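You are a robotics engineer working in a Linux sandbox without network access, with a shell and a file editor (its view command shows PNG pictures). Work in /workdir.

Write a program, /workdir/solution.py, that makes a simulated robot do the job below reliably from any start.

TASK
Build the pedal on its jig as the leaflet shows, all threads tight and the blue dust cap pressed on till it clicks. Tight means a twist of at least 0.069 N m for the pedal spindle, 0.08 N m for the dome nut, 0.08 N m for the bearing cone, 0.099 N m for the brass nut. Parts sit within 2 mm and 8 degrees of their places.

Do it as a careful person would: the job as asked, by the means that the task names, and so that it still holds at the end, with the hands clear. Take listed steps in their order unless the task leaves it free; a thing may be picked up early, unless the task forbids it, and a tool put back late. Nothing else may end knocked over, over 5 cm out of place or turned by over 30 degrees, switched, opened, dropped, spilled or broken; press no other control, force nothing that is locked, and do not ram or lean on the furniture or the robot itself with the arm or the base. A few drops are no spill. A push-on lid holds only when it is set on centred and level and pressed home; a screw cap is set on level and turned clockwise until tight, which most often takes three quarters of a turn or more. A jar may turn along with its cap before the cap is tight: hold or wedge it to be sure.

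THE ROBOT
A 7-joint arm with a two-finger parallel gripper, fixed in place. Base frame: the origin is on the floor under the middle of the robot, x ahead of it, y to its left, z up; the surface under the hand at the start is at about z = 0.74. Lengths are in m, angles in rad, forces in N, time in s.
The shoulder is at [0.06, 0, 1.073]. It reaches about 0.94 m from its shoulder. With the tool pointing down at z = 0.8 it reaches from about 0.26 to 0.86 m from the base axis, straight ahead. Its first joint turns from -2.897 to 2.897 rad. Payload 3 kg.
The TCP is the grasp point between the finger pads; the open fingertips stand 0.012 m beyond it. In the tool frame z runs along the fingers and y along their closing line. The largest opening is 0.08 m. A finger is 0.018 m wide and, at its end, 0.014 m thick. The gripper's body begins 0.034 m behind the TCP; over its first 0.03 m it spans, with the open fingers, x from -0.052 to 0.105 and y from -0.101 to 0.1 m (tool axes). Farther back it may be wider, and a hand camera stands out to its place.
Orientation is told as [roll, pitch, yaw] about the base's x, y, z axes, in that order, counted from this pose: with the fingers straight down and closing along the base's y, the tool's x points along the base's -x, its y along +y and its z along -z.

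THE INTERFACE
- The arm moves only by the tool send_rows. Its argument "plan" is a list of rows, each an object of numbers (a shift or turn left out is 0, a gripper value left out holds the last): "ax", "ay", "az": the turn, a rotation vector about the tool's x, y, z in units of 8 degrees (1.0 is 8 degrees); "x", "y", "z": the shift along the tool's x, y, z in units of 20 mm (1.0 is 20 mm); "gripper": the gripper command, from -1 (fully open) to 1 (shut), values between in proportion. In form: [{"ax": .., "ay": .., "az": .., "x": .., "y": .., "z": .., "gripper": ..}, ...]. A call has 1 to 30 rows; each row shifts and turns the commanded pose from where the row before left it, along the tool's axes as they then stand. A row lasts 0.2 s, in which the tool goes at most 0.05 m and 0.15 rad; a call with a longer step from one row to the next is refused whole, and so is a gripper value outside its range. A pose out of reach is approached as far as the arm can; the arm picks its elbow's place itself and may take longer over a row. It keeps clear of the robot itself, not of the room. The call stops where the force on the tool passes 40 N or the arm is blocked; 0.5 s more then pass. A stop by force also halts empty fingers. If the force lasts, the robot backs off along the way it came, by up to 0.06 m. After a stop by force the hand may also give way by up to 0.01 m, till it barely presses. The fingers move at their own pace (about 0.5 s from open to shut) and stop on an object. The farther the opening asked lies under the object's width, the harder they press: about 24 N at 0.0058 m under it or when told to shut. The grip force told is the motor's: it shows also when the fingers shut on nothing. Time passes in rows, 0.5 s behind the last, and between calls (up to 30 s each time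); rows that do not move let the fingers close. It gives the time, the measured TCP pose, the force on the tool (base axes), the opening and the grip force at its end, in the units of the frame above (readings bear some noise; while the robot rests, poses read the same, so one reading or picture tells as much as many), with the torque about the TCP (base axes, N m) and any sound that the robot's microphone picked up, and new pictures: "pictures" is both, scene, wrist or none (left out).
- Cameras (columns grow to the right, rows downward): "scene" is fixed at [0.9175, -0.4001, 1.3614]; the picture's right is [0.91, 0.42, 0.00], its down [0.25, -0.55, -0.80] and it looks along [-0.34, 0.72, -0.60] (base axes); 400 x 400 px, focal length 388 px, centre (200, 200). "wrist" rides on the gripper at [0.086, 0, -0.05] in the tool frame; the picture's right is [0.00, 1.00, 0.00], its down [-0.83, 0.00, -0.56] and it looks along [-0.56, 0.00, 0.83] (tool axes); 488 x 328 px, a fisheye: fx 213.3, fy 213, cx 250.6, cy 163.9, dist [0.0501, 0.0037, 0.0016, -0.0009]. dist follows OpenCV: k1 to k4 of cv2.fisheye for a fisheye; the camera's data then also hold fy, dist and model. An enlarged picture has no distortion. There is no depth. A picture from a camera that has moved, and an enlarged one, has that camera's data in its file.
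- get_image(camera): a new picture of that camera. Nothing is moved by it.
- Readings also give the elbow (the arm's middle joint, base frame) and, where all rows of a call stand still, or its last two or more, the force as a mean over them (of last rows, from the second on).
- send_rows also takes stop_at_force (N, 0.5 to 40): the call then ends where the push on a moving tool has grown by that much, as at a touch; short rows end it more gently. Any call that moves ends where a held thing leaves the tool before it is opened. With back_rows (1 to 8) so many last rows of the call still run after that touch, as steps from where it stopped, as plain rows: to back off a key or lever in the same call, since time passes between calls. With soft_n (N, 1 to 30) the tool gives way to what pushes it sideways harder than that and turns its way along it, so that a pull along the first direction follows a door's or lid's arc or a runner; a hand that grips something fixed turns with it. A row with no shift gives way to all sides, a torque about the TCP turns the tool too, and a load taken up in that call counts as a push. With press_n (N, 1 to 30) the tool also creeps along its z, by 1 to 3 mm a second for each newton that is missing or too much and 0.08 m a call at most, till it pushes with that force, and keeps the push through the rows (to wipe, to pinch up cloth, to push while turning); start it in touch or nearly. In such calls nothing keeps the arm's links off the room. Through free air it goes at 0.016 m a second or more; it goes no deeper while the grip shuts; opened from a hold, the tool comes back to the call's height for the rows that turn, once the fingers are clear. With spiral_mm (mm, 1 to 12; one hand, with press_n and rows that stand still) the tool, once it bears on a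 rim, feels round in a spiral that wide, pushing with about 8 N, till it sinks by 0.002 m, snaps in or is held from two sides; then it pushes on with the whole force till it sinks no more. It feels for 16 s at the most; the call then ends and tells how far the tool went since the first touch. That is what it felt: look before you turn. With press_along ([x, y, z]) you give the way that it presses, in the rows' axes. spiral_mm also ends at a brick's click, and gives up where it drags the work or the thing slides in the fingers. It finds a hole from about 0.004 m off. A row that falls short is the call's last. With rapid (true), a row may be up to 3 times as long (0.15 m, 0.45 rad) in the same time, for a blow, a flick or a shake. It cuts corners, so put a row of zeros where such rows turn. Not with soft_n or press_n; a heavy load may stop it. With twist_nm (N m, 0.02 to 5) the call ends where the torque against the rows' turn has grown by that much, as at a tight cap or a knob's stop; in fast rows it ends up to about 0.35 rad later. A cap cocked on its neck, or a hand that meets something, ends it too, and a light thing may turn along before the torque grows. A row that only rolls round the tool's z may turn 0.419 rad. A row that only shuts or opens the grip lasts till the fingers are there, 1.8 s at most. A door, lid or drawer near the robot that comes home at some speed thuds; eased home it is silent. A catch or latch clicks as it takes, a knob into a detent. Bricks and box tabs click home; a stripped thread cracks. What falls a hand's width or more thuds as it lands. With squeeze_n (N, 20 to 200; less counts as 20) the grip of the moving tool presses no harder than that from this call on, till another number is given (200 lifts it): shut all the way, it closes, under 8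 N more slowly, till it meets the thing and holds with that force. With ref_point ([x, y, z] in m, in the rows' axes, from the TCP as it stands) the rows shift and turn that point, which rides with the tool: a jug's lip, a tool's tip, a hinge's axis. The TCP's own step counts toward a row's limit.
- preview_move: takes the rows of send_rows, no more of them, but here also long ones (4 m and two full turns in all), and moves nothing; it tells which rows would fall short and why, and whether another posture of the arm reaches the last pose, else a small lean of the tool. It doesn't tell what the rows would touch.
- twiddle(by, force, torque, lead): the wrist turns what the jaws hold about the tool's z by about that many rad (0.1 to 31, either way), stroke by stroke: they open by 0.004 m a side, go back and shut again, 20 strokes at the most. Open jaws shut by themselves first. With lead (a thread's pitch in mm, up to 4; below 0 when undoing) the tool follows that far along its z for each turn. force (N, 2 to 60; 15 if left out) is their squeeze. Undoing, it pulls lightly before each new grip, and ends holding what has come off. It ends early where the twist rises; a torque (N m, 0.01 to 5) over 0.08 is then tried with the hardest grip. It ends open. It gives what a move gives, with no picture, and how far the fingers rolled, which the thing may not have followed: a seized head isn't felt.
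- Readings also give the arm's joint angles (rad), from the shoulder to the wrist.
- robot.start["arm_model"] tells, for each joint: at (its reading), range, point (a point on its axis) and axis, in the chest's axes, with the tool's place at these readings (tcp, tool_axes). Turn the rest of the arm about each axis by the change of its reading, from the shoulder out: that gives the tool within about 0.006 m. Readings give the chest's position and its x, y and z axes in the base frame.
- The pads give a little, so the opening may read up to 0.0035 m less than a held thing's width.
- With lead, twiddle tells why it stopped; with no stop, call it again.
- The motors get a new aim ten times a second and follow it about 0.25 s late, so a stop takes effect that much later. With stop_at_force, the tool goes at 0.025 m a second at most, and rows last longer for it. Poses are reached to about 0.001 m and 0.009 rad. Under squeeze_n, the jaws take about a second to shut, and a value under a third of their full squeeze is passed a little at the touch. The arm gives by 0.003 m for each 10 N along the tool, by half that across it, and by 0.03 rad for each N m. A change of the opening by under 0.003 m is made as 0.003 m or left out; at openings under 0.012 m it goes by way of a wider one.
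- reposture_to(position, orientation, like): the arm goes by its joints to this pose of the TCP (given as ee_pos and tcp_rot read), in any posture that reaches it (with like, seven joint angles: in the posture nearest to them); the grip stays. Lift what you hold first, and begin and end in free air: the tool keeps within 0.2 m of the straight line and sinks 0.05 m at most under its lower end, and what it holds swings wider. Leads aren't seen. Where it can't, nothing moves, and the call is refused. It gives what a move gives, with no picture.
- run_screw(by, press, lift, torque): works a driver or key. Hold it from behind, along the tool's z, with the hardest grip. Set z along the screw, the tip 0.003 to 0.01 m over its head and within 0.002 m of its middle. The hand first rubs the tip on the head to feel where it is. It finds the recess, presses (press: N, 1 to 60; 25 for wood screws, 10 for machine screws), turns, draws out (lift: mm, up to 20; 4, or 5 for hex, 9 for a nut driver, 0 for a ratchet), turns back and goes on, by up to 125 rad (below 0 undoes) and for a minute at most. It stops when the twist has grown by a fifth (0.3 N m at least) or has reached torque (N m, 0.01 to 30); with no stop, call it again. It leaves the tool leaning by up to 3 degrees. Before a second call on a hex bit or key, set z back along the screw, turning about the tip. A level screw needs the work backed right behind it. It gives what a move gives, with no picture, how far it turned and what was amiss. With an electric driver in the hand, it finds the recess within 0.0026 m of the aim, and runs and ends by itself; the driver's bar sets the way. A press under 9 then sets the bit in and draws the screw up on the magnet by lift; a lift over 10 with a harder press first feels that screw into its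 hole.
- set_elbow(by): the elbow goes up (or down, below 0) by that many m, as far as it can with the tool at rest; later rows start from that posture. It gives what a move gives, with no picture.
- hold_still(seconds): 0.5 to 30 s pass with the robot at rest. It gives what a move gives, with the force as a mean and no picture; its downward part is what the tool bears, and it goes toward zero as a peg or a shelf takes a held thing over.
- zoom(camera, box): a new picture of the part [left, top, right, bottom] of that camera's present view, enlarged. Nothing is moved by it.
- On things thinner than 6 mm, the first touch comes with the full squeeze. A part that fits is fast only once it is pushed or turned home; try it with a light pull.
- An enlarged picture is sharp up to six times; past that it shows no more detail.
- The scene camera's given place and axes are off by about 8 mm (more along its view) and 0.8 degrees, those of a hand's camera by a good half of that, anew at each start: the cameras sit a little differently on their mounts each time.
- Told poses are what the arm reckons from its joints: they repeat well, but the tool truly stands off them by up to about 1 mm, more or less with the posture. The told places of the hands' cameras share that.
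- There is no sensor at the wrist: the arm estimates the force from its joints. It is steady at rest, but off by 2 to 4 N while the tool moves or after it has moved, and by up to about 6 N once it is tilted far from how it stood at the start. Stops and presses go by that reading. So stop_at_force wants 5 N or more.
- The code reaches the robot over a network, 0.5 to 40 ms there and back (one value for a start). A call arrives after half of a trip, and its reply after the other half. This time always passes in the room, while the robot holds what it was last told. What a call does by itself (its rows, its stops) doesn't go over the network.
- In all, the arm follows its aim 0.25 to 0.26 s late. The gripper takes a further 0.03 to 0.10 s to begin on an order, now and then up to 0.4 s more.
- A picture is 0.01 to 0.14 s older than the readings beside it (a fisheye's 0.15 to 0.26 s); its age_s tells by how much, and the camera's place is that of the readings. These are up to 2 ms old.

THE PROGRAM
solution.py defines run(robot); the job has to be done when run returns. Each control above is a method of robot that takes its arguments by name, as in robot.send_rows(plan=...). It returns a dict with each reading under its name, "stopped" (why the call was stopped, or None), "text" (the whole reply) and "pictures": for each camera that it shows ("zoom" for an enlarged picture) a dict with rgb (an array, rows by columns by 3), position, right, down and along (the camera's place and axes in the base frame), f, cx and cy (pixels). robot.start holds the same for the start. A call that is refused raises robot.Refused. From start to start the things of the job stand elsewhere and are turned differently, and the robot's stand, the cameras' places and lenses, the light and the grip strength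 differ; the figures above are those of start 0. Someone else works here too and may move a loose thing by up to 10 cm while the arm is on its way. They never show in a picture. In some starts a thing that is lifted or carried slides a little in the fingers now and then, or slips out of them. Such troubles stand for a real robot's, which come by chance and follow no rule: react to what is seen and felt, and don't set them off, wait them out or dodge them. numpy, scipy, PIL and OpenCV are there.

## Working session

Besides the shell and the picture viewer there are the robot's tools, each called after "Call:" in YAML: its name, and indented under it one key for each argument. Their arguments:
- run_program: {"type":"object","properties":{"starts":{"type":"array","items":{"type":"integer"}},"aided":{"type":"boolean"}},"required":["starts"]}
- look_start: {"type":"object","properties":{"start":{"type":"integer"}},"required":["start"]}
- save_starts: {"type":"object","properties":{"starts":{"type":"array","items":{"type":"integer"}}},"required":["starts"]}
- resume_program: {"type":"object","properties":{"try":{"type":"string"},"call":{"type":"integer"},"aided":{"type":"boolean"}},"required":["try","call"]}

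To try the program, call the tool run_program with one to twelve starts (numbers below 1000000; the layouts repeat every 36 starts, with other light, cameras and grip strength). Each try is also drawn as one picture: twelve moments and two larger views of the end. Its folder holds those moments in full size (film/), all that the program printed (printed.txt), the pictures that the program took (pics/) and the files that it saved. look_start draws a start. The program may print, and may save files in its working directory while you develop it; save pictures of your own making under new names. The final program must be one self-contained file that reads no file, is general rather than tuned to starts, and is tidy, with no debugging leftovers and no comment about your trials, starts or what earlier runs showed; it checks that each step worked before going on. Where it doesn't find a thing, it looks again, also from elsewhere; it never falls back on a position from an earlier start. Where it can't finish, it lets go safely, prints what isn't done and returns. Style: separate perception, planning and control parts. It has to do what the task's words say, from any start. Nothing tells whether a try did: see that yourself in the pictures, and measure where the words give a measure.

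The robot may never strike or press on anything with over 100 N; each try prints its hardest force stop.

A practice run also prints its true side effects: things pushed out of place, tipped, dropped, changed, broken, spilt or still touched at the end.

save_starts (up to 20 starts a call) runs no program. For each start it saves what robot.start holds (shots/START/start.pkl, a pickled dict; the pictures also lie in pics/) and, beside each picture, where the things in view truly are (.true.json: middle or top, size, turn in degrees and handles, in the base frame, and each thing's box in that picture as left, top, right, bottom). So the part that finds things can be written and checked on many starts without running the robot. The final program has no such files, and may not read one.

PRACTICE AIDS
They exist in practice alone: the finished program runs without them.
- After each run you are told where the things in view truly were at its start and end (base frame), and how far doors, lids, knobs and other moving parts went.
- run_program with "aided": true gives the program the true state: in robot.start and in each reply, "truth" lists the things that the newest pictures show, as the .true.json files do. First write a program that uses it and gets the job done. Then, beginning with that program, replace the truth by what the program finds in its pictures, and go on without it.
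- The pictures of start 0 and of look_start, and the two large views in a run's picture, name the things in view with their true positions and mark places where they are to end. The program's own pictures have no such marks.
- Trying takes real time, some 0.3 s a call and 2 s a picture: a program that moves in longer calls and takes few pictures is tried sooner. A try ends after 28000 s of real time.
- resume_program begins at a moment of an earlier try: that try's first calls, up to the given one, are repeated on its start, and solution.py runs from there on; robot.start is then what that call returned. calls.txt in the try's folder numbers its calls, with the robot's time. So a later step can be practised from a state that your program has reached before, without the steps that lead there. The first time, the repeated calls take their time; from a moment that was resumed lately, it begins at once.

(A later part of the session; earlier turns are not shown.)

```bash
cd /workdir; wc -l src/*.py; ls runs | tail -30
```

```text
   110 src/00_geometry.py
   167 src/10_shape.py
   150 src/12_models.py
    95 src/14_kinds.py
    62 src/16_steps.py
   128 src/20_world.py
   175 src/30_view.py
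   240 src/32_fit.py
   147 src/34_search.py
   165 src/36_bench.py
   103 src/38_close.py
    97 src/40_kin.py
    92 src/42_space.py
   410 src/44_grasp.py
   137 src/60_arm.py
    95 src/62_hand.py
   192 src/64_scout.py
   297 src/66_build.py
  2862 total
028_start89
029_start17
030_start50
031_start40
031_start43
031_start74
032_start42
032_start44
032_start45
032_start52
032_start73
032_start75
032_start76
032_start77
032_start79
032_start84
032_start86
032_start91
033_start109
033_start110
033_start111
033_start112
033_start115
033_start120
033_start122
033_start127
033_start78
033_start80
033_start81
033_start88
```

```bash
cd /workdir; cat src/66_build.py
```

```text
# Shifts (mm, ahead of the camera and to its left) with which a part is tried on its mate.
TRIES = ((0, 0), (0, 0), (1, 0), (-1, 0), (0, 1), (0, -1), (2, 0), (-2, 0))
SEATED = 1.5    # mm above its seat up to which a part counts as home
PROBE = 3.5     # mm by which a part that could tip the pedal is put in before another look


class Builder:
    """Works through the steps of the leaflet."""

    def __init__(self, robot):
        self.refused = robot.Refused
        self.world, self.arm = World(), Arm(robot)
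        self.planner = Planner(self.world, self.arm.kinematics)
        self.hand = Hand(self.arm, self.planner)
        self.scout = Scout(robot, self.hand)

    def build(self):
        self.persist(self.scout.first_survey, 2)
        self.persist(self.prepare, 8)
        for step in STEPS:
            self.persist(functools.partial(self.perform, step), 8)

    def persist(self, task, attempts):
        """Tries a task until it goes through, freeing the hand after each failure."""
        for attempt in range(attempts):
            try:
                if attempt:
                    self.free_hand()
                return task()
            except (Trouble, self.refused):
                if attempt == attempts - 1:
                    raise

    def free_hand(self):
        """Puts down what the hand carries, or lets go of what it was turning."""
        if self.hand.part:
            self.set_down()
        else:
            self.arm.grip(min(self.arm.opening + 4 * MM, 0.08))

    def prepare(self):
        """Moves the parts that would be hard to take, or in the way, once the pedal grows."""
        self.scout.account()
        for _ in range(3):
            if not [part for part in self.planner.awkward() if self.clear_away(part)]:
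                return

    def find(self, part):
        """Near views of a part, after a new survey if its place is unknown."""
        if part.pose is None:
            self.scout.survey()
        if part.pose is None:
            raise Trouble(f'the {part.name} was not found')
        return self.scout.look_at(part)

    def clear_away(self, part):
        """Brings a part to a roomy spot and turns it as upright as can be; gives whether it could be moved."""
        moves = 0
        for _ in range(6):
            views = self.find(part)
            if moves and part.uprightness(part.pose) > 0.9:
                break
            plan = self.planner.transfer(part)
            if plan is None:
                other = self.planner.obstacle(part)
                if not (self.clear_away(other) if other else self.sweep(part)):
                    break
            elif moves and part.uprightness(plan.place.tool @ plan.grip.hold) < part.uprightness(part.pose) + 0.3:
                break
            else:
                self.take(part, plan, views)
                self.set_down(plan.place)
                moves += 1
        return moves > 0

    def take(self, part, plan, views):
        stop, part.pose = plan.pick, plan.pose
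        eye = (stop.tool.shifted(stop.rise * Z) @ CAMERA_MOUNT).p
        if all(unit(eye - part.centre) @ unit(view.pose.p - part.centre) > 0.9 for view in views):
            views = views + [self.scout.visit(part.pose(part.shape.core[:20]), eye)]
        self.hand.hover(stop, stop.opening)
        self.scout.confirm(part, views)
        self.hand.take(part, plan.grip, stop.tool.p[2] + stop.rise)

    def set_down(self, stop=None):
        """Leaves the held part at the stop; failing that, on its peg or on a bare spot."""
        hand, part = self.hand, self.hand.part
        for attempt in range(6):
            stop = stop or self.planner.refuge(part, hand.grip, hand.peg if attempt < 4 else None)
            if stop is None:
                break
            goal, top = stop.tool @ hand.grip.hold, stop.tool.p[2] + stop.rise
            hand.hover(stop)
            if not self.scout.review_hold() and (hand.bring(goal, stop.rise, 8) or attempt == 5):
                hand.release(stop.opening)
                part.pose = self.world.settled(part, part.pose) or part.pose
                return hand.rise(max(top, part.pose(part.shape.hull)[:, 2].max() + 0.022))
            hand.rise(top)
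            stop = None
        raise Trouble(f'there is no place to put the {part.name} down')

    def sweep(self, part):
        """Pushes a small part out of a corner with a reflector, and puts that back; gives whether there was a way."""
        arm, hand = self.arm, self.hand
        paddle = next((p for p in self.world.loose() if p.name == 'reflector' and self.world.on_peg(p)), None)
        if paddle is None or part.shape.radius > 0.016 or self.planner.transfer(part, self.world.loose()):
            return False
        views = self.find(paddle)
        plan = self.planner.sweep(part, paddle)
        if plan is None:
            return False
        self.take(paddle, plan, views)
        stop = plan.place
        hand.hover(stop)
        self.planner.failures.append(stop.tool)
        if not self.scout.review_hold() and hand.bring(stop.tool @ plan.grip.hold, stop.rise, 7):
            push, start = stop.onward[-1].p - stop.tool.p, arm.pose.p
            hand.check(arm.shift(push, 4 * MM, stop_at_force=7), may_touch=True)
            part.pose = part.pose.shifted(arm.pose.p - start - BLADE_GAP * unit(push))
            part.pose = self.world.settled(part, part.pose) or part.pose
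            hand.check(arm.shift(-BLADE_GAP * unit(push)))
        hand.rise(stop.tool.p[2] + stop.rise)
        self.set_down()
        return True

    def perform(self, step):
        world, part = self.world, self.world.part_for(step)
        if part.pose is None:
            self.scout.inspect(part, step, step.seat)
        self.scout.account()
        if not world.in_line(part, step, step.release + 1 if step.thread or step.snaps else step.seat + SEATED):
            self.place(part, *self.fetch(part, step))
        if step.thread:
            self.screw(part, step)
        if step.snaps:
            self.press(part, step)
        if not world.in_line(part, step, step.seat + SEATED):
            raise Trouble(f'the {part.name} is not in its seat')
        world.built.append(part)

    def fetch(self, part, step):
        """Takes a part in a grip that suits its step. Gives the way of doing the step and the plan for it."""
        planner = self.planner
        for limit in (EASY, EASY, HARD):
            views = self.find(part)
            plan = step.better and planner.fitting(part, step.better)
            way, plan = (step.better, plan) if plan else (step, planner.fitting(part, step, limit))
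            other = None if plan else planner.obstacle(part, step)
            if plan is None and other is None and self.world.on_peg(part):
                plan = planner.fitting(part, step)
            if plan is None and not self.clear_away(other or part):
                plan = planner.fitting(part, step)
            if plan:
                self.take(part, plan, views)
                return way, plan
        raise Trouble(f'there is no way to take the {part.name}')

    def place(self, part, step, plan):
        """Puts the held part onto its mate, gives it the first turn if it has a thread, and lets go."""
        arm, hand, world, thread = self.arm, self.hand, self.world, step.thread
        stop = self.insert(part, step, plan.place, plan.grip)
        stopped = None
        if thread:
            axis, start, sinking = (arm.aim @ hand.grip.hold).p, arm.aim, -thread.pitch / 3 * MM * Z
            turns = [start.turned(-s * SWEEP * Z, axis).shifted(s * sinking) for s in steps(SWEEP, 0.13)]
            stopped = arm.run(turns[1:], squeeze_n=20)
        hand.release(stop.opening)
        expected = thread.bites - thread.pitch / 3 if thread else world.height(part.pose) if step.snaps else step.seat
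        part.pose = world.seat(step, expected)
        hand.rise(stop.tool.p[2] + min(stop.rise, 0.04))
        self.scout.inspect(part, step, expected)
        if stopped or not world.in_line(part, step, step.release + 1):
            raise Trouble(f'the {part.name} did not go on')

    def insert(self, part, step, stop, grip):
        """Lines the held part up over its mate and lowers it as far as the stop; gives the stop that it used."""
        hand, world = self.hand, self.world
        depth, tries = world.seat(step, step.entry).inv() @ stop.tool @ grip.hold, list(TRIES)
        for _ in range(len(TRIES) + 4):
            hand.hover(stop)
            slid, shown, entry = self.scout.review_entry(step)
            world.move_mate(step, entry)
            if slid:
                stop = self.planner.install(self.planner.space(), part, hand.grip, step)
                if stop is None:
                    break
                depth = world.seat(step, step.entry).inv() @ stop.tool @ hand.grip.hold
                continue
            yaw, (ahead, left) = facing(self.arm.pose), tries.pop(0)
            shift = (ahead * along(yaw) + left * along(yaw + math.pi / 2)) * (0.6 if step.deepest else 1) * MM
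            if self.slide_on(step, (entry @ depth).shifted(shift), shown):
                return stop
            hand.rise(stop.tool.p[2] + stop.rise)
            if not tries:
                break
        raise Trouble(f'the {part.name} does not go onto its place')

    def slide_on(self, step, target, shown):
        """Takes the held part from just over its mate straight down to the target; gives whether it went on."""
        arm, hand, world, hold = self.arm, self.hand, self.world, self.hand.grip.hold
        tool, sunk = target @ hold.inv(), (step.entry - world.height(target)) * MM
        hand.check(arm.align(tool.shifted((sunk + 3 * MM) * Z), hold.p, fine=bool(step.deepest)))
        if step.lean and hand.lower(tool.p[2] + 8 * MM, 13) < 2 * MM:
            foot = world.jig.pose.p - target.p
            hand.check(arm.align(tool.shifted([*foot[:2], 8 * MM]), hold.p))
        if step.deepest and (hand.lower(tool.p[2] + sunk - PROBE * MM, 8) > 1.2 * MM or self.tipped(step, shown)):
            return False
        if step.thread:
            hand.lower(tool.p[2] - 2.5 * MM, 7, 2 * MM)
        else:
            hand.lower(tool.p[2] + (0 if step.lean else 0.5) * MM, 13, 2.5 * MM)
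        return world.height(arm.pose @ hold) < step.release + 1

    def tipped(self, step, shown):
        """Whether the held part has pushed its mate over instead of going in."""
        _, still_shown, entry = self.scout.review_entry(step, entered=True)
        return still_shown < 0.7 * shown or entry.gap(self.world.seat(step, step.entry))[0] > 2.5 * MM

    def screw(self, part, step):
        """Runs a part down its thread in quick strokes, and tightens it with strokes that feel the twist."""
        arm, hand, world, thread = self.arm, self.hand, self.world, step.thread
        stop = self.planner.screwing(self.planner.space([part]), step)
        if stop is None:
            raise Trouble(f'there is no room to turn the {part.name}')
        height, advance = world.height(part.pose), thread.pitch / 3

        def start():
            return stop.tool.shifted((thread.level(height) - thread.level(step.seat)) * MM * Z)

        above = Pose(part.pose(part.shape.high[2] * Z) + (TIPS + 6 * MM) * Z, stop.tool.R)
        hand.travel(above, stop.joints, stop.opening)
        hand.check(arm.align(above, TIPS * Z))
        stop.tool = Pose([*arm.aim.p[:2], stop.tool.p[2]], stop.tool.R)
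        if hand.lower(start().p[2], 10) > 2.5 * MM:
            raise Trouble(f'the fingers do not pass the {part.name}')
        while (strokes := min(9, int((height - step.seat - 0.9) / advance))) > 0:
            before = height
            for _ in range(strokes):
                hand.stroke((thread.level(height) - thread.level(height - advance)) * MM, stop.opening)
                height -= advance
            view = self.scout.picture(part.pose(part.shape.hull), 0.012)
            score, part.pose = self.scout.locate(part, step, [view], height)
            if score < LIKELY or strokes > 3 and world.height(part.pose) > (before + height) / 2 + 0.3:
                hand.rise(above.p[2])
                self.scout.inspect(part, step, height)
                if part.pose and world.height(part.pose) > thread.bites:
                    self.place(part, *self.fetch(part, step))
                raise Trouble(f'the {part.name} does not run down its thread')
            height = min(world.height(part.pose), before - advance)
            hand.check(arm.move(start()))
        for _ in range(14):
            if arm.twiddle(by=SWEEP, lead=thread.pitch, torque=thread.torque, force=15):
                hand.rise(above.p[2])
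                return self.scout.inspect(part, step, step.seat)
            height = max(height - advance, step.seat)
            hand.check(arm.move(start(), turn=0.14, openings=[(0, stop.opening)]))
        hand.rise(above.p[2])
        raise Trouble(f'the {part.name} does not get tight')

    def press(self, part, step):
        """Presses a part home with the shut fingertips."""
        arm, hand = self.arm, self.hand
        stop = self.planner.pressing(self.planner.space([part]), step)
        if stop is None:
            raise Trouble(f'there is no room to press the {part.name}')
        hand.hover(stop, 0)
        hand.check(arm.align(stop.tool.shifted(stop.rise * Z), TIPS * Z))
        for force in (28, 36):
            if not self.snapped():
                hand.lower(stop.tool.p[2] - 0.014, force, 1.5 * MM)
                hand.rise(stop.tool.p[2] + stop.rise)
        self.scout.inspect(part, step, step.seat)
        if not self.snapped():
            raise Trouble(f'the {part.name} did not click')

    def snapped(self):
        return any('snap' in sound or 'click' in sound for sound in self.arm.sounds)

    def withdraw(self):
        """Ends with the hand empty, open and well above the bench."""
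        try:
            self.free_hand()
        finally:
            self.hand.rise(max(self.arm.pose.p[2], self.world.level + 0.26))


def run(robot):
    builder = Builder(robot)
    for task in (builder.build, builder.withdraw):
        try:
            task()
        except (Trouble, robot.Refused) as trouble:
            print(f'Stopped: {trouble}.')
    left = [step.part for step in STEPS[len(builder.world.built):]]
    print(f'Not done: {", ".join(left)}.' if left else 'The pedal is built.')
```

```bash
cd /workdir; cat src/44_grasp.py src/16_steps.py
```

```text
@dataclass(eq=False)
class Grip:
    """One way in which the jaws can hold a kind of part."""

    hold: Pose          # the part in the tool's frame
    contact: np.ndarray     # the point of the part that lies between the pads
    width: float
    cost: float = 0


@dataclass
class Stop:
    """A place where the jaws open or shut, reached by a straight way down."""

    tool: Pose
    rise: float         # length of the way down
    opening: float
    joints: np.ndarray
    cost: float
    onward: list        # poses through which the tool goes on from there


@dataclass
class Plan:
    pose: Pose          # the part's pose as the grip takes it
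    grip: Grip
    pick: Stop
    place: Stop

    @property
    def cost(self):
        return self.grip.cost + self.pick.cost + self.place.cost


# Points of the pad (tool's x and z, mm) that can take the contact, and what each costs.
PADS = ((0, 4, 0), (0, 8, 0.3), (4.5, 8.5, 0.9), (-4.5, 8.5, 0.9), (5, 9.3, 2), (-5, 9.3, 2), (0, 10.5, 3),
        (5.5, 10.3, 4), (-5.5, 10.3, 4))
# Gap between each open finger and the part, margin to other things, and what each costs.
ROOMS = ((5 * MM, 3.5 * MM, 0), (3 * MM, 1.6 * MM, 0.9), (4 * MM, 0.8 * MM, 2), (1.8 * MM, 0.8 * MM, 3))
EASY, HARD = 6, 18  # costs of plans: up to the first no detour is sought, from the second on none is tried
HOVER = 9           # mm over its mate at which a part is lined up
BLADE_GAP = 2.5 * MM    # between a part and the blade that comes down behind it


@functools.cache
def grips(kind):
    found = []
    for i, (line, width, points) in enumerate(kind.pinches):
        down = X if line[2] else -Z
        base = np.column_stack([np.cross(line, down), line, down])
        for j, point in enumerate(np.array(points) * MM):
            sides = (0, 180) if point[:2].any() else (0,)
            for lean, side in itertools.product(range(-180, 180, 5), sides):
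                R = base @ rot(lean * DEG * Y) @ rot(side * DEG * Z)
                for x, z, cost in PADS:
                    hold = Pose(point - R @ [x * MM, 0, z * MM], R).inv()
                    found.append(Grip(hold, point, width * MM, 1.5 * i + 0.5 * j + cost))
    return found


def lean_of(tool):
    return math.acos(np.clip(-tool.R[2, 2], -1, 1))


def wrist_cost(joints):
    """Prefers postures with the last joint near the middle of its range and the arm not at full stretch."""
    return 0.08 * (joints[6] + 0.785) ** 2 + 0.15 * joints[2] ** 2 + 3 * max(0, 0.85 - joints[3])


def cheapest_stop(stops):
    return min(filter(None, stops), key=lambda stop: stop.cost, default=None)


class Planner:
    """Finds grips that suit both the place where a part lies and the place where it is to go."""

    def __init__(self, world, kinematics):
        self.world, self.kinematics = world, kinematics
        self.failures = []      # tool poses at which something went wrong

    def space(self, without=()):
        return Space(self.world, self.kinematics, self.world.bodies(without))

    def doubt(self, tool):
        """The cost of going where something went wrong before."""
        return sum(4 for failed in self.failures if np.dot(tool.gap(failed), (50, 3)) < 1)

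    def fitting(self, part, step, limit=HARD, ignoring=()):
        """The best way to take a part straight to its step, or None."""
        space = self.space([part, *ignoring])
        return self.cheapest(space, part, lambda grip: self.lean_cost(grip, step),
                             lambda grip: self.install(space, part, grip, step), limit)

    def transfer(self, part, ignoring=()):
        """The best way to take a part to a roomy spot and leave it there more upright, or None."""
        space = self.space([part, *ignoring])
        spots = self.spots(part, space)
        plan = self.cheapest(space, part, lambda grip: self.landing(grip, part.kind)[0],
                             lambda grip: next(self.set_downs(space, part, grip, spots), None), 60)
        if plan and (plan.place.tool @ plan.grip.hold).tilt > 45 * DEG:
            least = math.inf
            for stop in itertools.islice(self.set_downs(space, part, plan.grip, spots), 30):
                pose = stop.tool @ plan.grip.hold
                cost = self.prospect(space, part, self.world.settled(part, pose) or pose)
                if cost + stop.cost < least:
                    plan.place, least = stop, cost + stop.cost
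                if cost < 1:
                    break
        return plan

    def prospect(self, space, part, pose, depth=15):
        """How much dearer than in the open it will be to turn the part up from that pose."""
        alone = Space(self.world, self.kinematics, [(part.shape, pose)])
        options = sorted(((cost + self.landing(grip, part.kind)[0], seen_as, grip)
                          for cost, seen_as, grip in self.candidates(part.kind, pose)), key=rating)
        feasible = (cost for cost, seen_as, grip in options[:depth] if self.pick(space, alone, seen_as, grip))
        return next(feasible, options[0][0] + 10) - options[0][0]

    def obstacle(self, part, step=None):
        """Another loose part without which this one could be moved, or fitted with ease; or None."""
        near = self.world.seat(step).p if step else part.centre
        others = [other for other in self.world.loose() if other is not part and other.pose is not None
                  and np.linalg.norm((other.centre - near)[:2]) < 0.16 and not self.world.on_peg(other)]
        for other in sorted(others, key=lambda other: np.linalg.norm(other.centre - near)):
            if self.fitting(part, step, EASY, [other]) if step else self.transfer(part, [other]):
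                return other
        return None

    def awkward(self):
        """Rehearses the steps to come. Gives the stray parts that would be hard to take or in the way."""
        world = copy.copy(self.world)
        world.parts = [part if part in world.built else copy.copy(part) for part in world.parts]
        world.built = list(world.built)
        real, rehearsal, found = dict(zip(world.parts, self.world.parts)), Planner(world, self.kinematics), []
        for step in STEPS[len(world.built):]:
            part = world.part_for(step)
            if part.pose is not None and not world.on_peg(part) and not rehearsal.fitting(part, step, EASY):
                found.append(rehearsal.obstacle(part, step) or part)
                found[-1].pose = None
            part.pose = world.seat(step)
            world.built.append(part)
        return [real[part] for part in found]

    def cheapest(self, space, part, least_cost, place, limit):
        """The best plan that costs less than the limit. `place` gives the stop where a grip ends."""
        alone = Space(self.world, self.kinematics, [(part.shape, part.pose)])
        place, best, patience = functools.cache(place), None, 20
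        options = [(cost + least_cost(grip), pose, grip) for cost, pose, grip in self.candidates(part.kind, part.pose)]
        for bound, pose, grip in sorted(options, key=rating):
            if bound > limit or patience == 0:
                break
            pick = self.pick(space, alone, pose, grip)
            if pick and place(grip):
                plan, patience = Plan(pose, grip, pick, place(grip)), patience - 1
                if plan.cost < limit:
                    best, limit = plan, plan.cost
        return best

    def candidates(self, kind, pose):
        """Grips of a part in that pose that keep the hand above the table, with their least costs."""
        if not kind.period:
            toward = pose.R[2] if 10 * DEG < pose.tilt < 170 * DEG else self.world.jig.pose.R[:, 0] @ pose.R
            pose = pose @ Pose(R=rot(heading(toward) * Z))
        options = grips(kind)
        tools = [grip.hold.inv() for grip in options]
        Rs, ps = np.array([tool.R for tool in tools]), np.array([tool.p for tool in tools])
        outline = np.vstack([HAND.hull, FINGERS[1].hull, FINGERS[-1].hull])
        found = []
        for twin in kind.twins:
            seen_as = pose @ twin
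            ups = seen_as.R[2] @ Rs
            lean, slant = np.arccos(np.clip(-ups[:, 2], -1, 1)), np.arcsin(np.clip(np.abs(ups[:, 1]), 0, 1))
            low = (ups @ outline.T).min(1) + seen_as(ps)[:, 2]
            for i in np.flatnonzero((lean < 66 * DEG) & (slant < 32 * DEG) & (low > self.world.level + 0.4 * MM)):
                found.append((options[i].cost + self.pick_cost(lean[i], slant[i]), seen_as, options[i]))
        return found

    @staticmethod
    def pick_cost(lean, slant):
        return (lean / (30 * DEG)) ** 2 + lean / (60 * DEG) + (slant / (15 * DEG)) ** 2

    @staticmethod
    def lean_cost(grip, step):
        off = abs(lean_of(grip.hold) / DEG - step.lean)
        return (off / 25) ** 2 + off / 30 + 0.4 * (off > 1) if off < (11 if step.lean else 96) else math.inf

    @staticmethod
    def room(space, tools, width):
        """The best opening with which the hand fits at all the poses, and its cost; or None."""
        def fitting(gap, margin, cost):
            opening = min(max(width + 2 * gap, 0.0125), 0.08)
            return all(space.hand_fits(tool, opening, margin) for tool in tools) and (opening, cost)

        tightest = fitting(*ROOMS[-1])
        return next(filter(None, itertools.starmap(fitting, ROOMS[:-1])), tightest) if tightest else None

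    @staticmethod
    def shade(space, tool, points):
        """The share of the points that other things hide from the hand's camera."""
        return np.mean(hidden_from((tool @ CAMERA_MOUNT).p, points, space.bodies))

    def stop(self, space, tool, rise, width, cost, onward=()):
        """The stop at a tool pose, if the hand and the arm can get down to it."""
        above = [tool.shifted(height * MM * Z) for height in (0, 7, 15, 30, 50, 80, 120)]
        room = self.kinematics.within_reach(tool) and self.room(space, above + list(onward), width)
        if not room:
            return None
        top = tool.shifted(rise * Z)
        joints = space.posture(top)
        postures = joints is not None and self.kinematics.follow(joints, between(top, tool, 0.05, 1) + list(onward))
        if not postures or not space.arm_fits(postures[-1]):
            return None
        cost += room[1] + self.doubt(tool) + max(map(wrist_cost, [joints, postures[-1]]))
        return Stop(tool, rise, room[0], joints, cost, onward)

    def pick(self, space, alone, pose, grip):
        tool, (shape, _) = pose @ grip.hold.inv(), alone.bodies[0]
        if not (self.kinematics.within_reach(tool) and space.hand_fits(tool, grip.width + 3.6 * MM, 0.8 * MM)
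                and alone.hand_fits(tool, grip.width + 1.4 * MM, 0.4 * MM)):
            return None
        rise = max(pose(shape.hull)[:, 2].max() - tool.p[2] + 0.022, 0.02)
        cost = self.pick_cost(lean_of(tool), math.asin(abs(tool.R[2, 1])))
        stop = self.stop(space, tool, rise, grip.width, cost)
        if stop is None or not all(alone.hand_fits(tool.shifted(s * rise * Z), stop.opening) for s in (0.25, 0.5, 0.75)):
            return None
        stop.cost += 3 * self.shade(space, tool.shifted(rise * Z), pose(shape.core[:12]))
        return stop

    def install(self, space, part, grip, step):
        """The best stop at which the hand can let a part go onto the pedal."""
        world = self.world
        depth = step.release - (step.deepest or step.seat)
        heights = step.release - depth * steps(depth, 2.5 if depth > 5 else 1)
        seats = [world.seat(step, height) for height in heights]
        crowd = Space(world, self.kinematics, [body for body in world.bodies(world.fixed()) if body in space.bodies])
        if any(crowd.touches(part.shape, seat, 3 * MM) for seat in seats[::-3]):
            return None
        if step.thread:
            return self.first_stroke(space, step, grip)
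        found = []
        for turn in part.kind.turns[::1 if part.kind.period else 2]:
            tools = [seat @ turn @ grip.hold.inv() for seat in seats]
            for gap, margin, _ in ROOMS:
                free = list(itertools.takewhile(lambda tool: space.hand_fits(tool, grip.width + 2 * gap, margin), tools))
                if free:
                    cost = 1.2 * (len(tools) - len(free)) / (len(tools) - 1) + self.lean_cost(grip, step)
                    cost += 0.2 * abs(tools[0].R[:, 1] @ world.jig.pose.R[:, 0])
                    found.append((cost, free[-1], (step.entry + HOVER - heights[len(free) - 1]) * MM))
        best = None
        for cost, tool, rise in sorted(found, key=rating):
            stop = (best is None or cost < best.cost) and self.stop(space, tool, rise, grip.width, cost)
            if stop:
                stop.cost += self.shade(space, tool, seats[-1](part.shape.core[:12]))
                best = stop if best is None or stop.cost < best.cost else best
        return best

    def first_stroke(self, space, step, grip):
        """The stop at which a held part meets its thread, with room to give it the first turn."""
        tool = self.world.seat(step, step.thread.bites) @ grip.hold.inv()
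        for extra, middles in enumerate(((0, 180), (90, 270), (45, 135, 225, 315))):
            stop = self.stroke(space, step, tool, grip.width, middles)
            if stop:
                stop.cost += extra + self.lean_cost(grip, step)
                return stop
        return None

    def screwing(self, space, step):
        """The stop from which the later strokes on a thread begin, at their lowest."""
        tool = Pose(self.world.seat(step, step.thread.level(step.seat)).p, tool_axes(0))
        return self.stroke(space, step, tool, KINDS[step.part].pinches[0][1] * MM, (0, 180))

    def stroke(self, space, step, tool, width, middles):
        """The best stop for a stroke about the thread's axis that is centred on one of the headings."""
        axis, found = self.world.seat(step).p, []
        for middle in middles:
            start = tool.turned((self.world.jig.pose.yaw + middle * DEG + SWEEP / 2 - facing(tool)) * Z, axis)
            turned = [start.turned(-share * SWEEP * Z, axis) for share in (0.25, 0.5, 0.75, 1)]
            found.append(self.stop(space, start, (step.entry + HOVER - step.thread.bites) * MM, width, 0, turned))
        return cheapest_stop(found)

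    def pressing(self, space, step):
        """The stop at which the shut fingertips rest on top of a part that is in its seat."""
        top = self.world.seat(step).p + (KINDS[step.part].shape.high[2] + TIPS) * Z
        found = [self.stop(space, Pose(top, tool_axes(yaw * DEG)), 0.02, 0, 0) for yaw in range(0, 360, 45)]
        return cheapest_stop(found)

    @staticmethod
    @functools.cache
    def landing(grip, kind):
        """The cost, the hand's lean and the TCP's height for setting a part down as upright as can be."""
        size = kind.shape.high - kind.shape.low
        leans = np.arange(-55, 56, 5) * DEG
        ups = np.stack([-np.sin(leans), 0 * leans, -np.cos(leans)], 1)
        heights = -(ups @ grip.hold(kind.shape.hull).T).min(1)
        clear = heights + np.minimum((ups @ HAND.hull.T).min(1) - 3 * MM, (ups @ FINGERS[1].hull.T).min(1) - 0.7 * MM) > 0
        best = math.inf, 0, 0
        for lean, up, height in zip(leans[clear], ups[clear] @ grip.hold.R, heights[clear]):
            rest = kind.nearest_rest(up)
            topple, on_end = math.acos(min(1, rest @ up)) / DEG, abs(rest[2]) > 0.9
            stays = topple < (6 if on_end and size[2] > 0.035 else 24) and not (on_end and size.min() < 0.22 * size[2])
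            tilt = 1 - (abs(rest[2]) if kind.reversible else rest[2])
            best = min(best, (100 * (not stays) + 14 * tilt + 0.15 * topple + (lean / (30 * DEG)) ** 2, lean, height))
        return best

    def spots(self, part, space):
        """Bare places on the table within easy reach, roomiest first."""
        world, points = self.world, self.world.jig.pose(0.02 * lattice(19, 15, 0))
        edge = np.array([cv2.pointPolygonTest(np.float32(world.table[:, :2]), point[:2], True) for point in points])
        gap = cKDTree(space.cloud[:, :2]).query(points[:, :2])[0] - part.shape.radius / 2
        tall = cKDTree(space.cloud[space.heights > world.level + 0.04, :2]).query(points[:, :2])[0]
        reach = np.linalg.norm((points - self.kinematics.shoulder)[:, :2], axis=1)
        from_jig = np.linalg.norm(points - world.jig.pose.p, axis=1)
        merit = np.minimum(gap, 0.05) + 0.5 * np.minimum(tall, 0.11) + 0.4 * np.minimum(edge, 0.09) - 0.03 * from_jig \
            - 0.4 * np.maximum(np.abs(reach - 0.57) - 0.1, 0)
        merit[(edge < 0.045) | (gap < 0.02) | (from_jig < 0.1) | (reach > 0.76)] = -np.inf
        found = []
        while len(found) < 6 and merit.max() > -np.inf:
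            found.append(points[merit.argmax()])
            merit[np.linalg.norm(points - found[-1], axis=1) < 0.045] = -np.inf
        return found

    def set_downs(self, space, part, grip, spots):
        """The stops at which the hand can leave a part on the table, spot by spot, the better ones first."""
        cost, lean, height = self.landing(grip, part.kind)
        for rank, spot in enumerate(spots if cost < math.inf else []):
            found = []
            for yaw in heading(spot - self.kinematics.shoulder) + np.arange(-180, 180, 30) * DEG:
                tool = Pose(spot + (height + 0.3 * MM) * Z, tool_axes(yaw, lean))
                tool = tool.shifted((spot - (tool @ grip.hold)(part.shape.centre)) * [1, 1, 0])
                found.append(self.stop(space, tool, 0.02, grip.width, cost + 0.3 * rank))
            yield from sorted(filter(None, found), key=lambda stop: stop.cost)

    def refuge(self, part, grip, peg):
        """A stop at which a held part goes back into the pose that it had on its peg, or else onto a bare spot."""
        space = self.space()
        stops = [self.stop(space, peg @ turn @ grip.hold.inv(), 0.03, grip.width, 0) for turn in part.kind.turns if peg]
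        return cheapest_stop(stops) or next(self.set_downs(space, part, grip, self.spots(part, space)), None)

    def sweep(self, part, paddle):
        """The best way to take a reflector and push a small part with it to where the jaws can reach that."""
        space = self.space([part, paddle])
        pushes = sorted(self.pushes(space, part, paddle.shape), key=rating)

        def place(grip):
            stops = (self.stop(space, start @ turn @ grip.hold.inv(), 0.015, grip.width, cost,
                               [start.shifted(s * push) @ turn @ grip.hold.inv() for s in (0.25, 0.5, 0.75, 1)])
                     for cost, start, push in pushes for turn in paddle.kind.turns)
            return cheapest_stop(itertools.islice(filter(None, stops), 4))

        return self.cheapest(self.space([paddle]), paddle, lambda grip: pushes[0][0], place, 40) if pushes else None

    def pushes(self, space, part, blade):
        """Straight pushes with a blade that free a part: their cost, the blade's first pose and its shift."""
        floor, gap = self.world.floor(part.centre), BLADE_GAP
        for angle in np.arange(0, 360, 10) * DEG:
            way, side = along(angle), along(angle + math.pi / 2)
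            behind = part.centre + way * (((part.pose(part.shape.hull) - part.centre) @ way).min() - gap - blade.high[0])
            starts = [(abs(off) / 2, upright([*(behind + off * MM * side)[:2], floor + 1.5 * MM], angle))
                      for off in (0, 2, -2, 4, -4)]
            for length in np.arange(5, 65, 5) * MM:
                starts = [(cost, start) for cost, start in starts if not any(
                    space.touches(blade, start.shifted(d * way), MM, 0) for d in (length + gap, length - 5 * MM))]
                end = part.pose.shifted(length * way)
                if not starts or space.touches(part.shape, end.shifted(1.5 * MM * Z), 0.4 * MM, 0):
                    break
                floors = self.world.floor(end(part.shape.centre) + 4 * MM * lattice(1, 1, 0))
                if np.ptp(floors) < MM:
                    dearer = self.prospect(space, part, end.shifted((floors[0] - floor) * Z), 500)
                    if dearer < 10:
                        extra = dearer + 20 * length + 4 * (floors[0] < floor)
                        yield from ((cost + extra, start, (length + gap) * way) for cost, start in starts)
                    if dearer < 3:
                        break

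    def station(self, space, eye, yaw, lean=0.0):
        """A tool pose and posture with the camera at a point, or as little nearer the robot as need be."""
        R = tool_axes(yaw, lean)
        inward = unit((self.kinematics.shoulder - eye) * [1, 1, 0])
        for shift in (0, 0.03, 0.06, -0.03, 0.1, -0.06, 0.15, -0.1, 0.2, -0.15):
            tool = Pose(eye + shift * inward - R @ CAMERA_MOUNT.p, R)
            joints = space.posture(tool) if space.hand_fits(tool, 0.08, 12 * MM) else None
            if joints is not None:
                return tool, joints
        return None

    def viewpoint(self, space, points, joints, other_eye=None):
        """A tool pose and posture for a clear, near look at the points, from another side than `other_eye`."""
        centre, top = points.mean(0), points[:, 2].max()
        options = []
        for yaw, (back, lean), height in itertools.product(
                np.arange(0, 360, 20) * DEG, ((0.01, 0), (0.06, 0), (0.06, 20), (0, -15)), (0.035, 0.07, 0.11, 0.16, 0.22)):
            tool = Pose([*(centre - back * along(yaw))[:2], top + height], tool_axes(yaw, lean * DEG))
            sight = (tool @ CAMERA_MOUNT).p - centre
            cost = 14 * np.linalg.norm(sight) + abs(lean) / 40 + 3 * max(0, 0.6 - unit(sight)[2])
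            if other_eye is not None:
                apart = math.acos(np.clip(unit(sight) @ unit(other_eye - centre), -1, 1))
                cost += 5 * max(0, 0.75 - apart) + 0.3 * apart
            options.append((cost, tool))
        best = math.inf, None
        for cost, tool in sorted(options, key=rating):
            way_down = (space.hand_fits(tool.shifted(height * Z), 0.08, 10 * MM) for height in (0, 0.03, 0.06))
            if cost < best[0] and self.kinematics.within_reach(tool) and all(way_down):
                cost += 5 * self.shade(space, tool, points) + self.doubt(tool)
                posture = space.posture(tool) if cost < best[0] else None
                if posture is not None:
                    cost += 0.15 * abs(posture - joints).max() + 3 * max(0, 0.85 - posture[3])
                    best = min(best, (cost, (tool, posture)), key=rating)
        return best[1]


@dataclass(frozen=True)
class Thread:
    """How a part is screwed on. Heights are in mm."""

    pitch: float
    torque: float       # well above the least that counts as tight (N m)
    bites: float        # height of its foot above the bench where the thread begins to hold it up
    grip: float         # height of the TCP above its foot while it is turned
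    lowest: float = 0   # height above the bench under which the turning fingers would meet other parts

    def level(self, foot):
        """The TCP's height for turning the part with its foot at that height."""
        return max(foot + self.grip, self.lowest)


@dataclass(frozen=True)
class Step:
    """A step of the leaflet. Heights are those of the part's foot above the bench, in mm."""

    part: str
    mate: int           # the step whose part it goes onto; None for the jig
    x: float            # its place along the mate's x axis
    turn: float         # degrees between its x axis and the mate's
    entry: float        # where it meets the mate
    release: float      # from where down it may be let go
    seat: float
    thread: Thread = None
    snaps: bool = False
    deepest: float = None   # for a part that would tip the pedal if it were pushed in farther
    swivel: float = 0       # degrees by which its mate can turn on its own seat
    lean: float = 0         # of the hand, in degrees, so that it passes the spindle
    better: 'Step' = None   # another way to do the step, taken where there is room for it

    @property
    def rocks(self):
        """Whether the mate belongs to the pedal's body, which has play on the spindle."""
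        return self.mate not in (None, 0)


DOME_THREAD = Thread(1.0, 0.13, 145.5, 13.5, 156.5)
STEPS = (
    Step('spindle', None, 0, 0, 46.3, 43, 34.4, Thread(1.2, 0.12, 41.2, 100)),
    Step('seal', 0, 0, 0, 163.3, 135, 55.7, better=Step('seal', 0, 0, 0, 163.3, 58, 55.7, lean=60)),
    Step('cage', 0, 0, 0, 163.3, 135, 61.1),
    Step('rod plate', 0, 0, 0, 159, 64, 60.3),
    Step('barrel', 0, 0, 0, 163.3, 110, 67.4),
    Step('block', 3, 30, 0, 146.1, 108, 67.2),
    Step('block', 3, -30, 180, 146.1, 108, 67.2),
    Step('reflector', 5, 13.35, 0, 137, 130, 77, deepest=128, swivel=8),
    Step('reflector', 6, 13.35, 0, 137, 130, 77, deepest=128, swivel=8),
    Step('cup plate', 3, 0, 0, 163.3, 141.5, 137),
    Step('dome nut', 9, 30, 0, 146.1, 147.2, 139.3, DOME_THREAD),
    Step('dome nut', 9, -30, 0, 146.1, 147.2, 139.3, DOME_THREAD),
    Step('cage', 0, 0, 0, 163.3, 153, 140),
    Step('cone', 0, 0, 0, 163.3, 157, 142.6, Thread(1.0, 0.13, 149.5, 18.5)),
    Step('washer', 0, 0, 0, 163.3, 160, 154.5),
    Step('brass nut', 0, 0, 0, 163.3, 163.8, 156.4, Thread(1.0, 0.16, 162.4, 14.5)),
    Step('cap', 0, 0, 0, 163.3, 147, 139.5, snaps=True),
)
SWEEP = 110 * DEG   # of one stroke on a thread, centred where the jaws close across the pedal
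```

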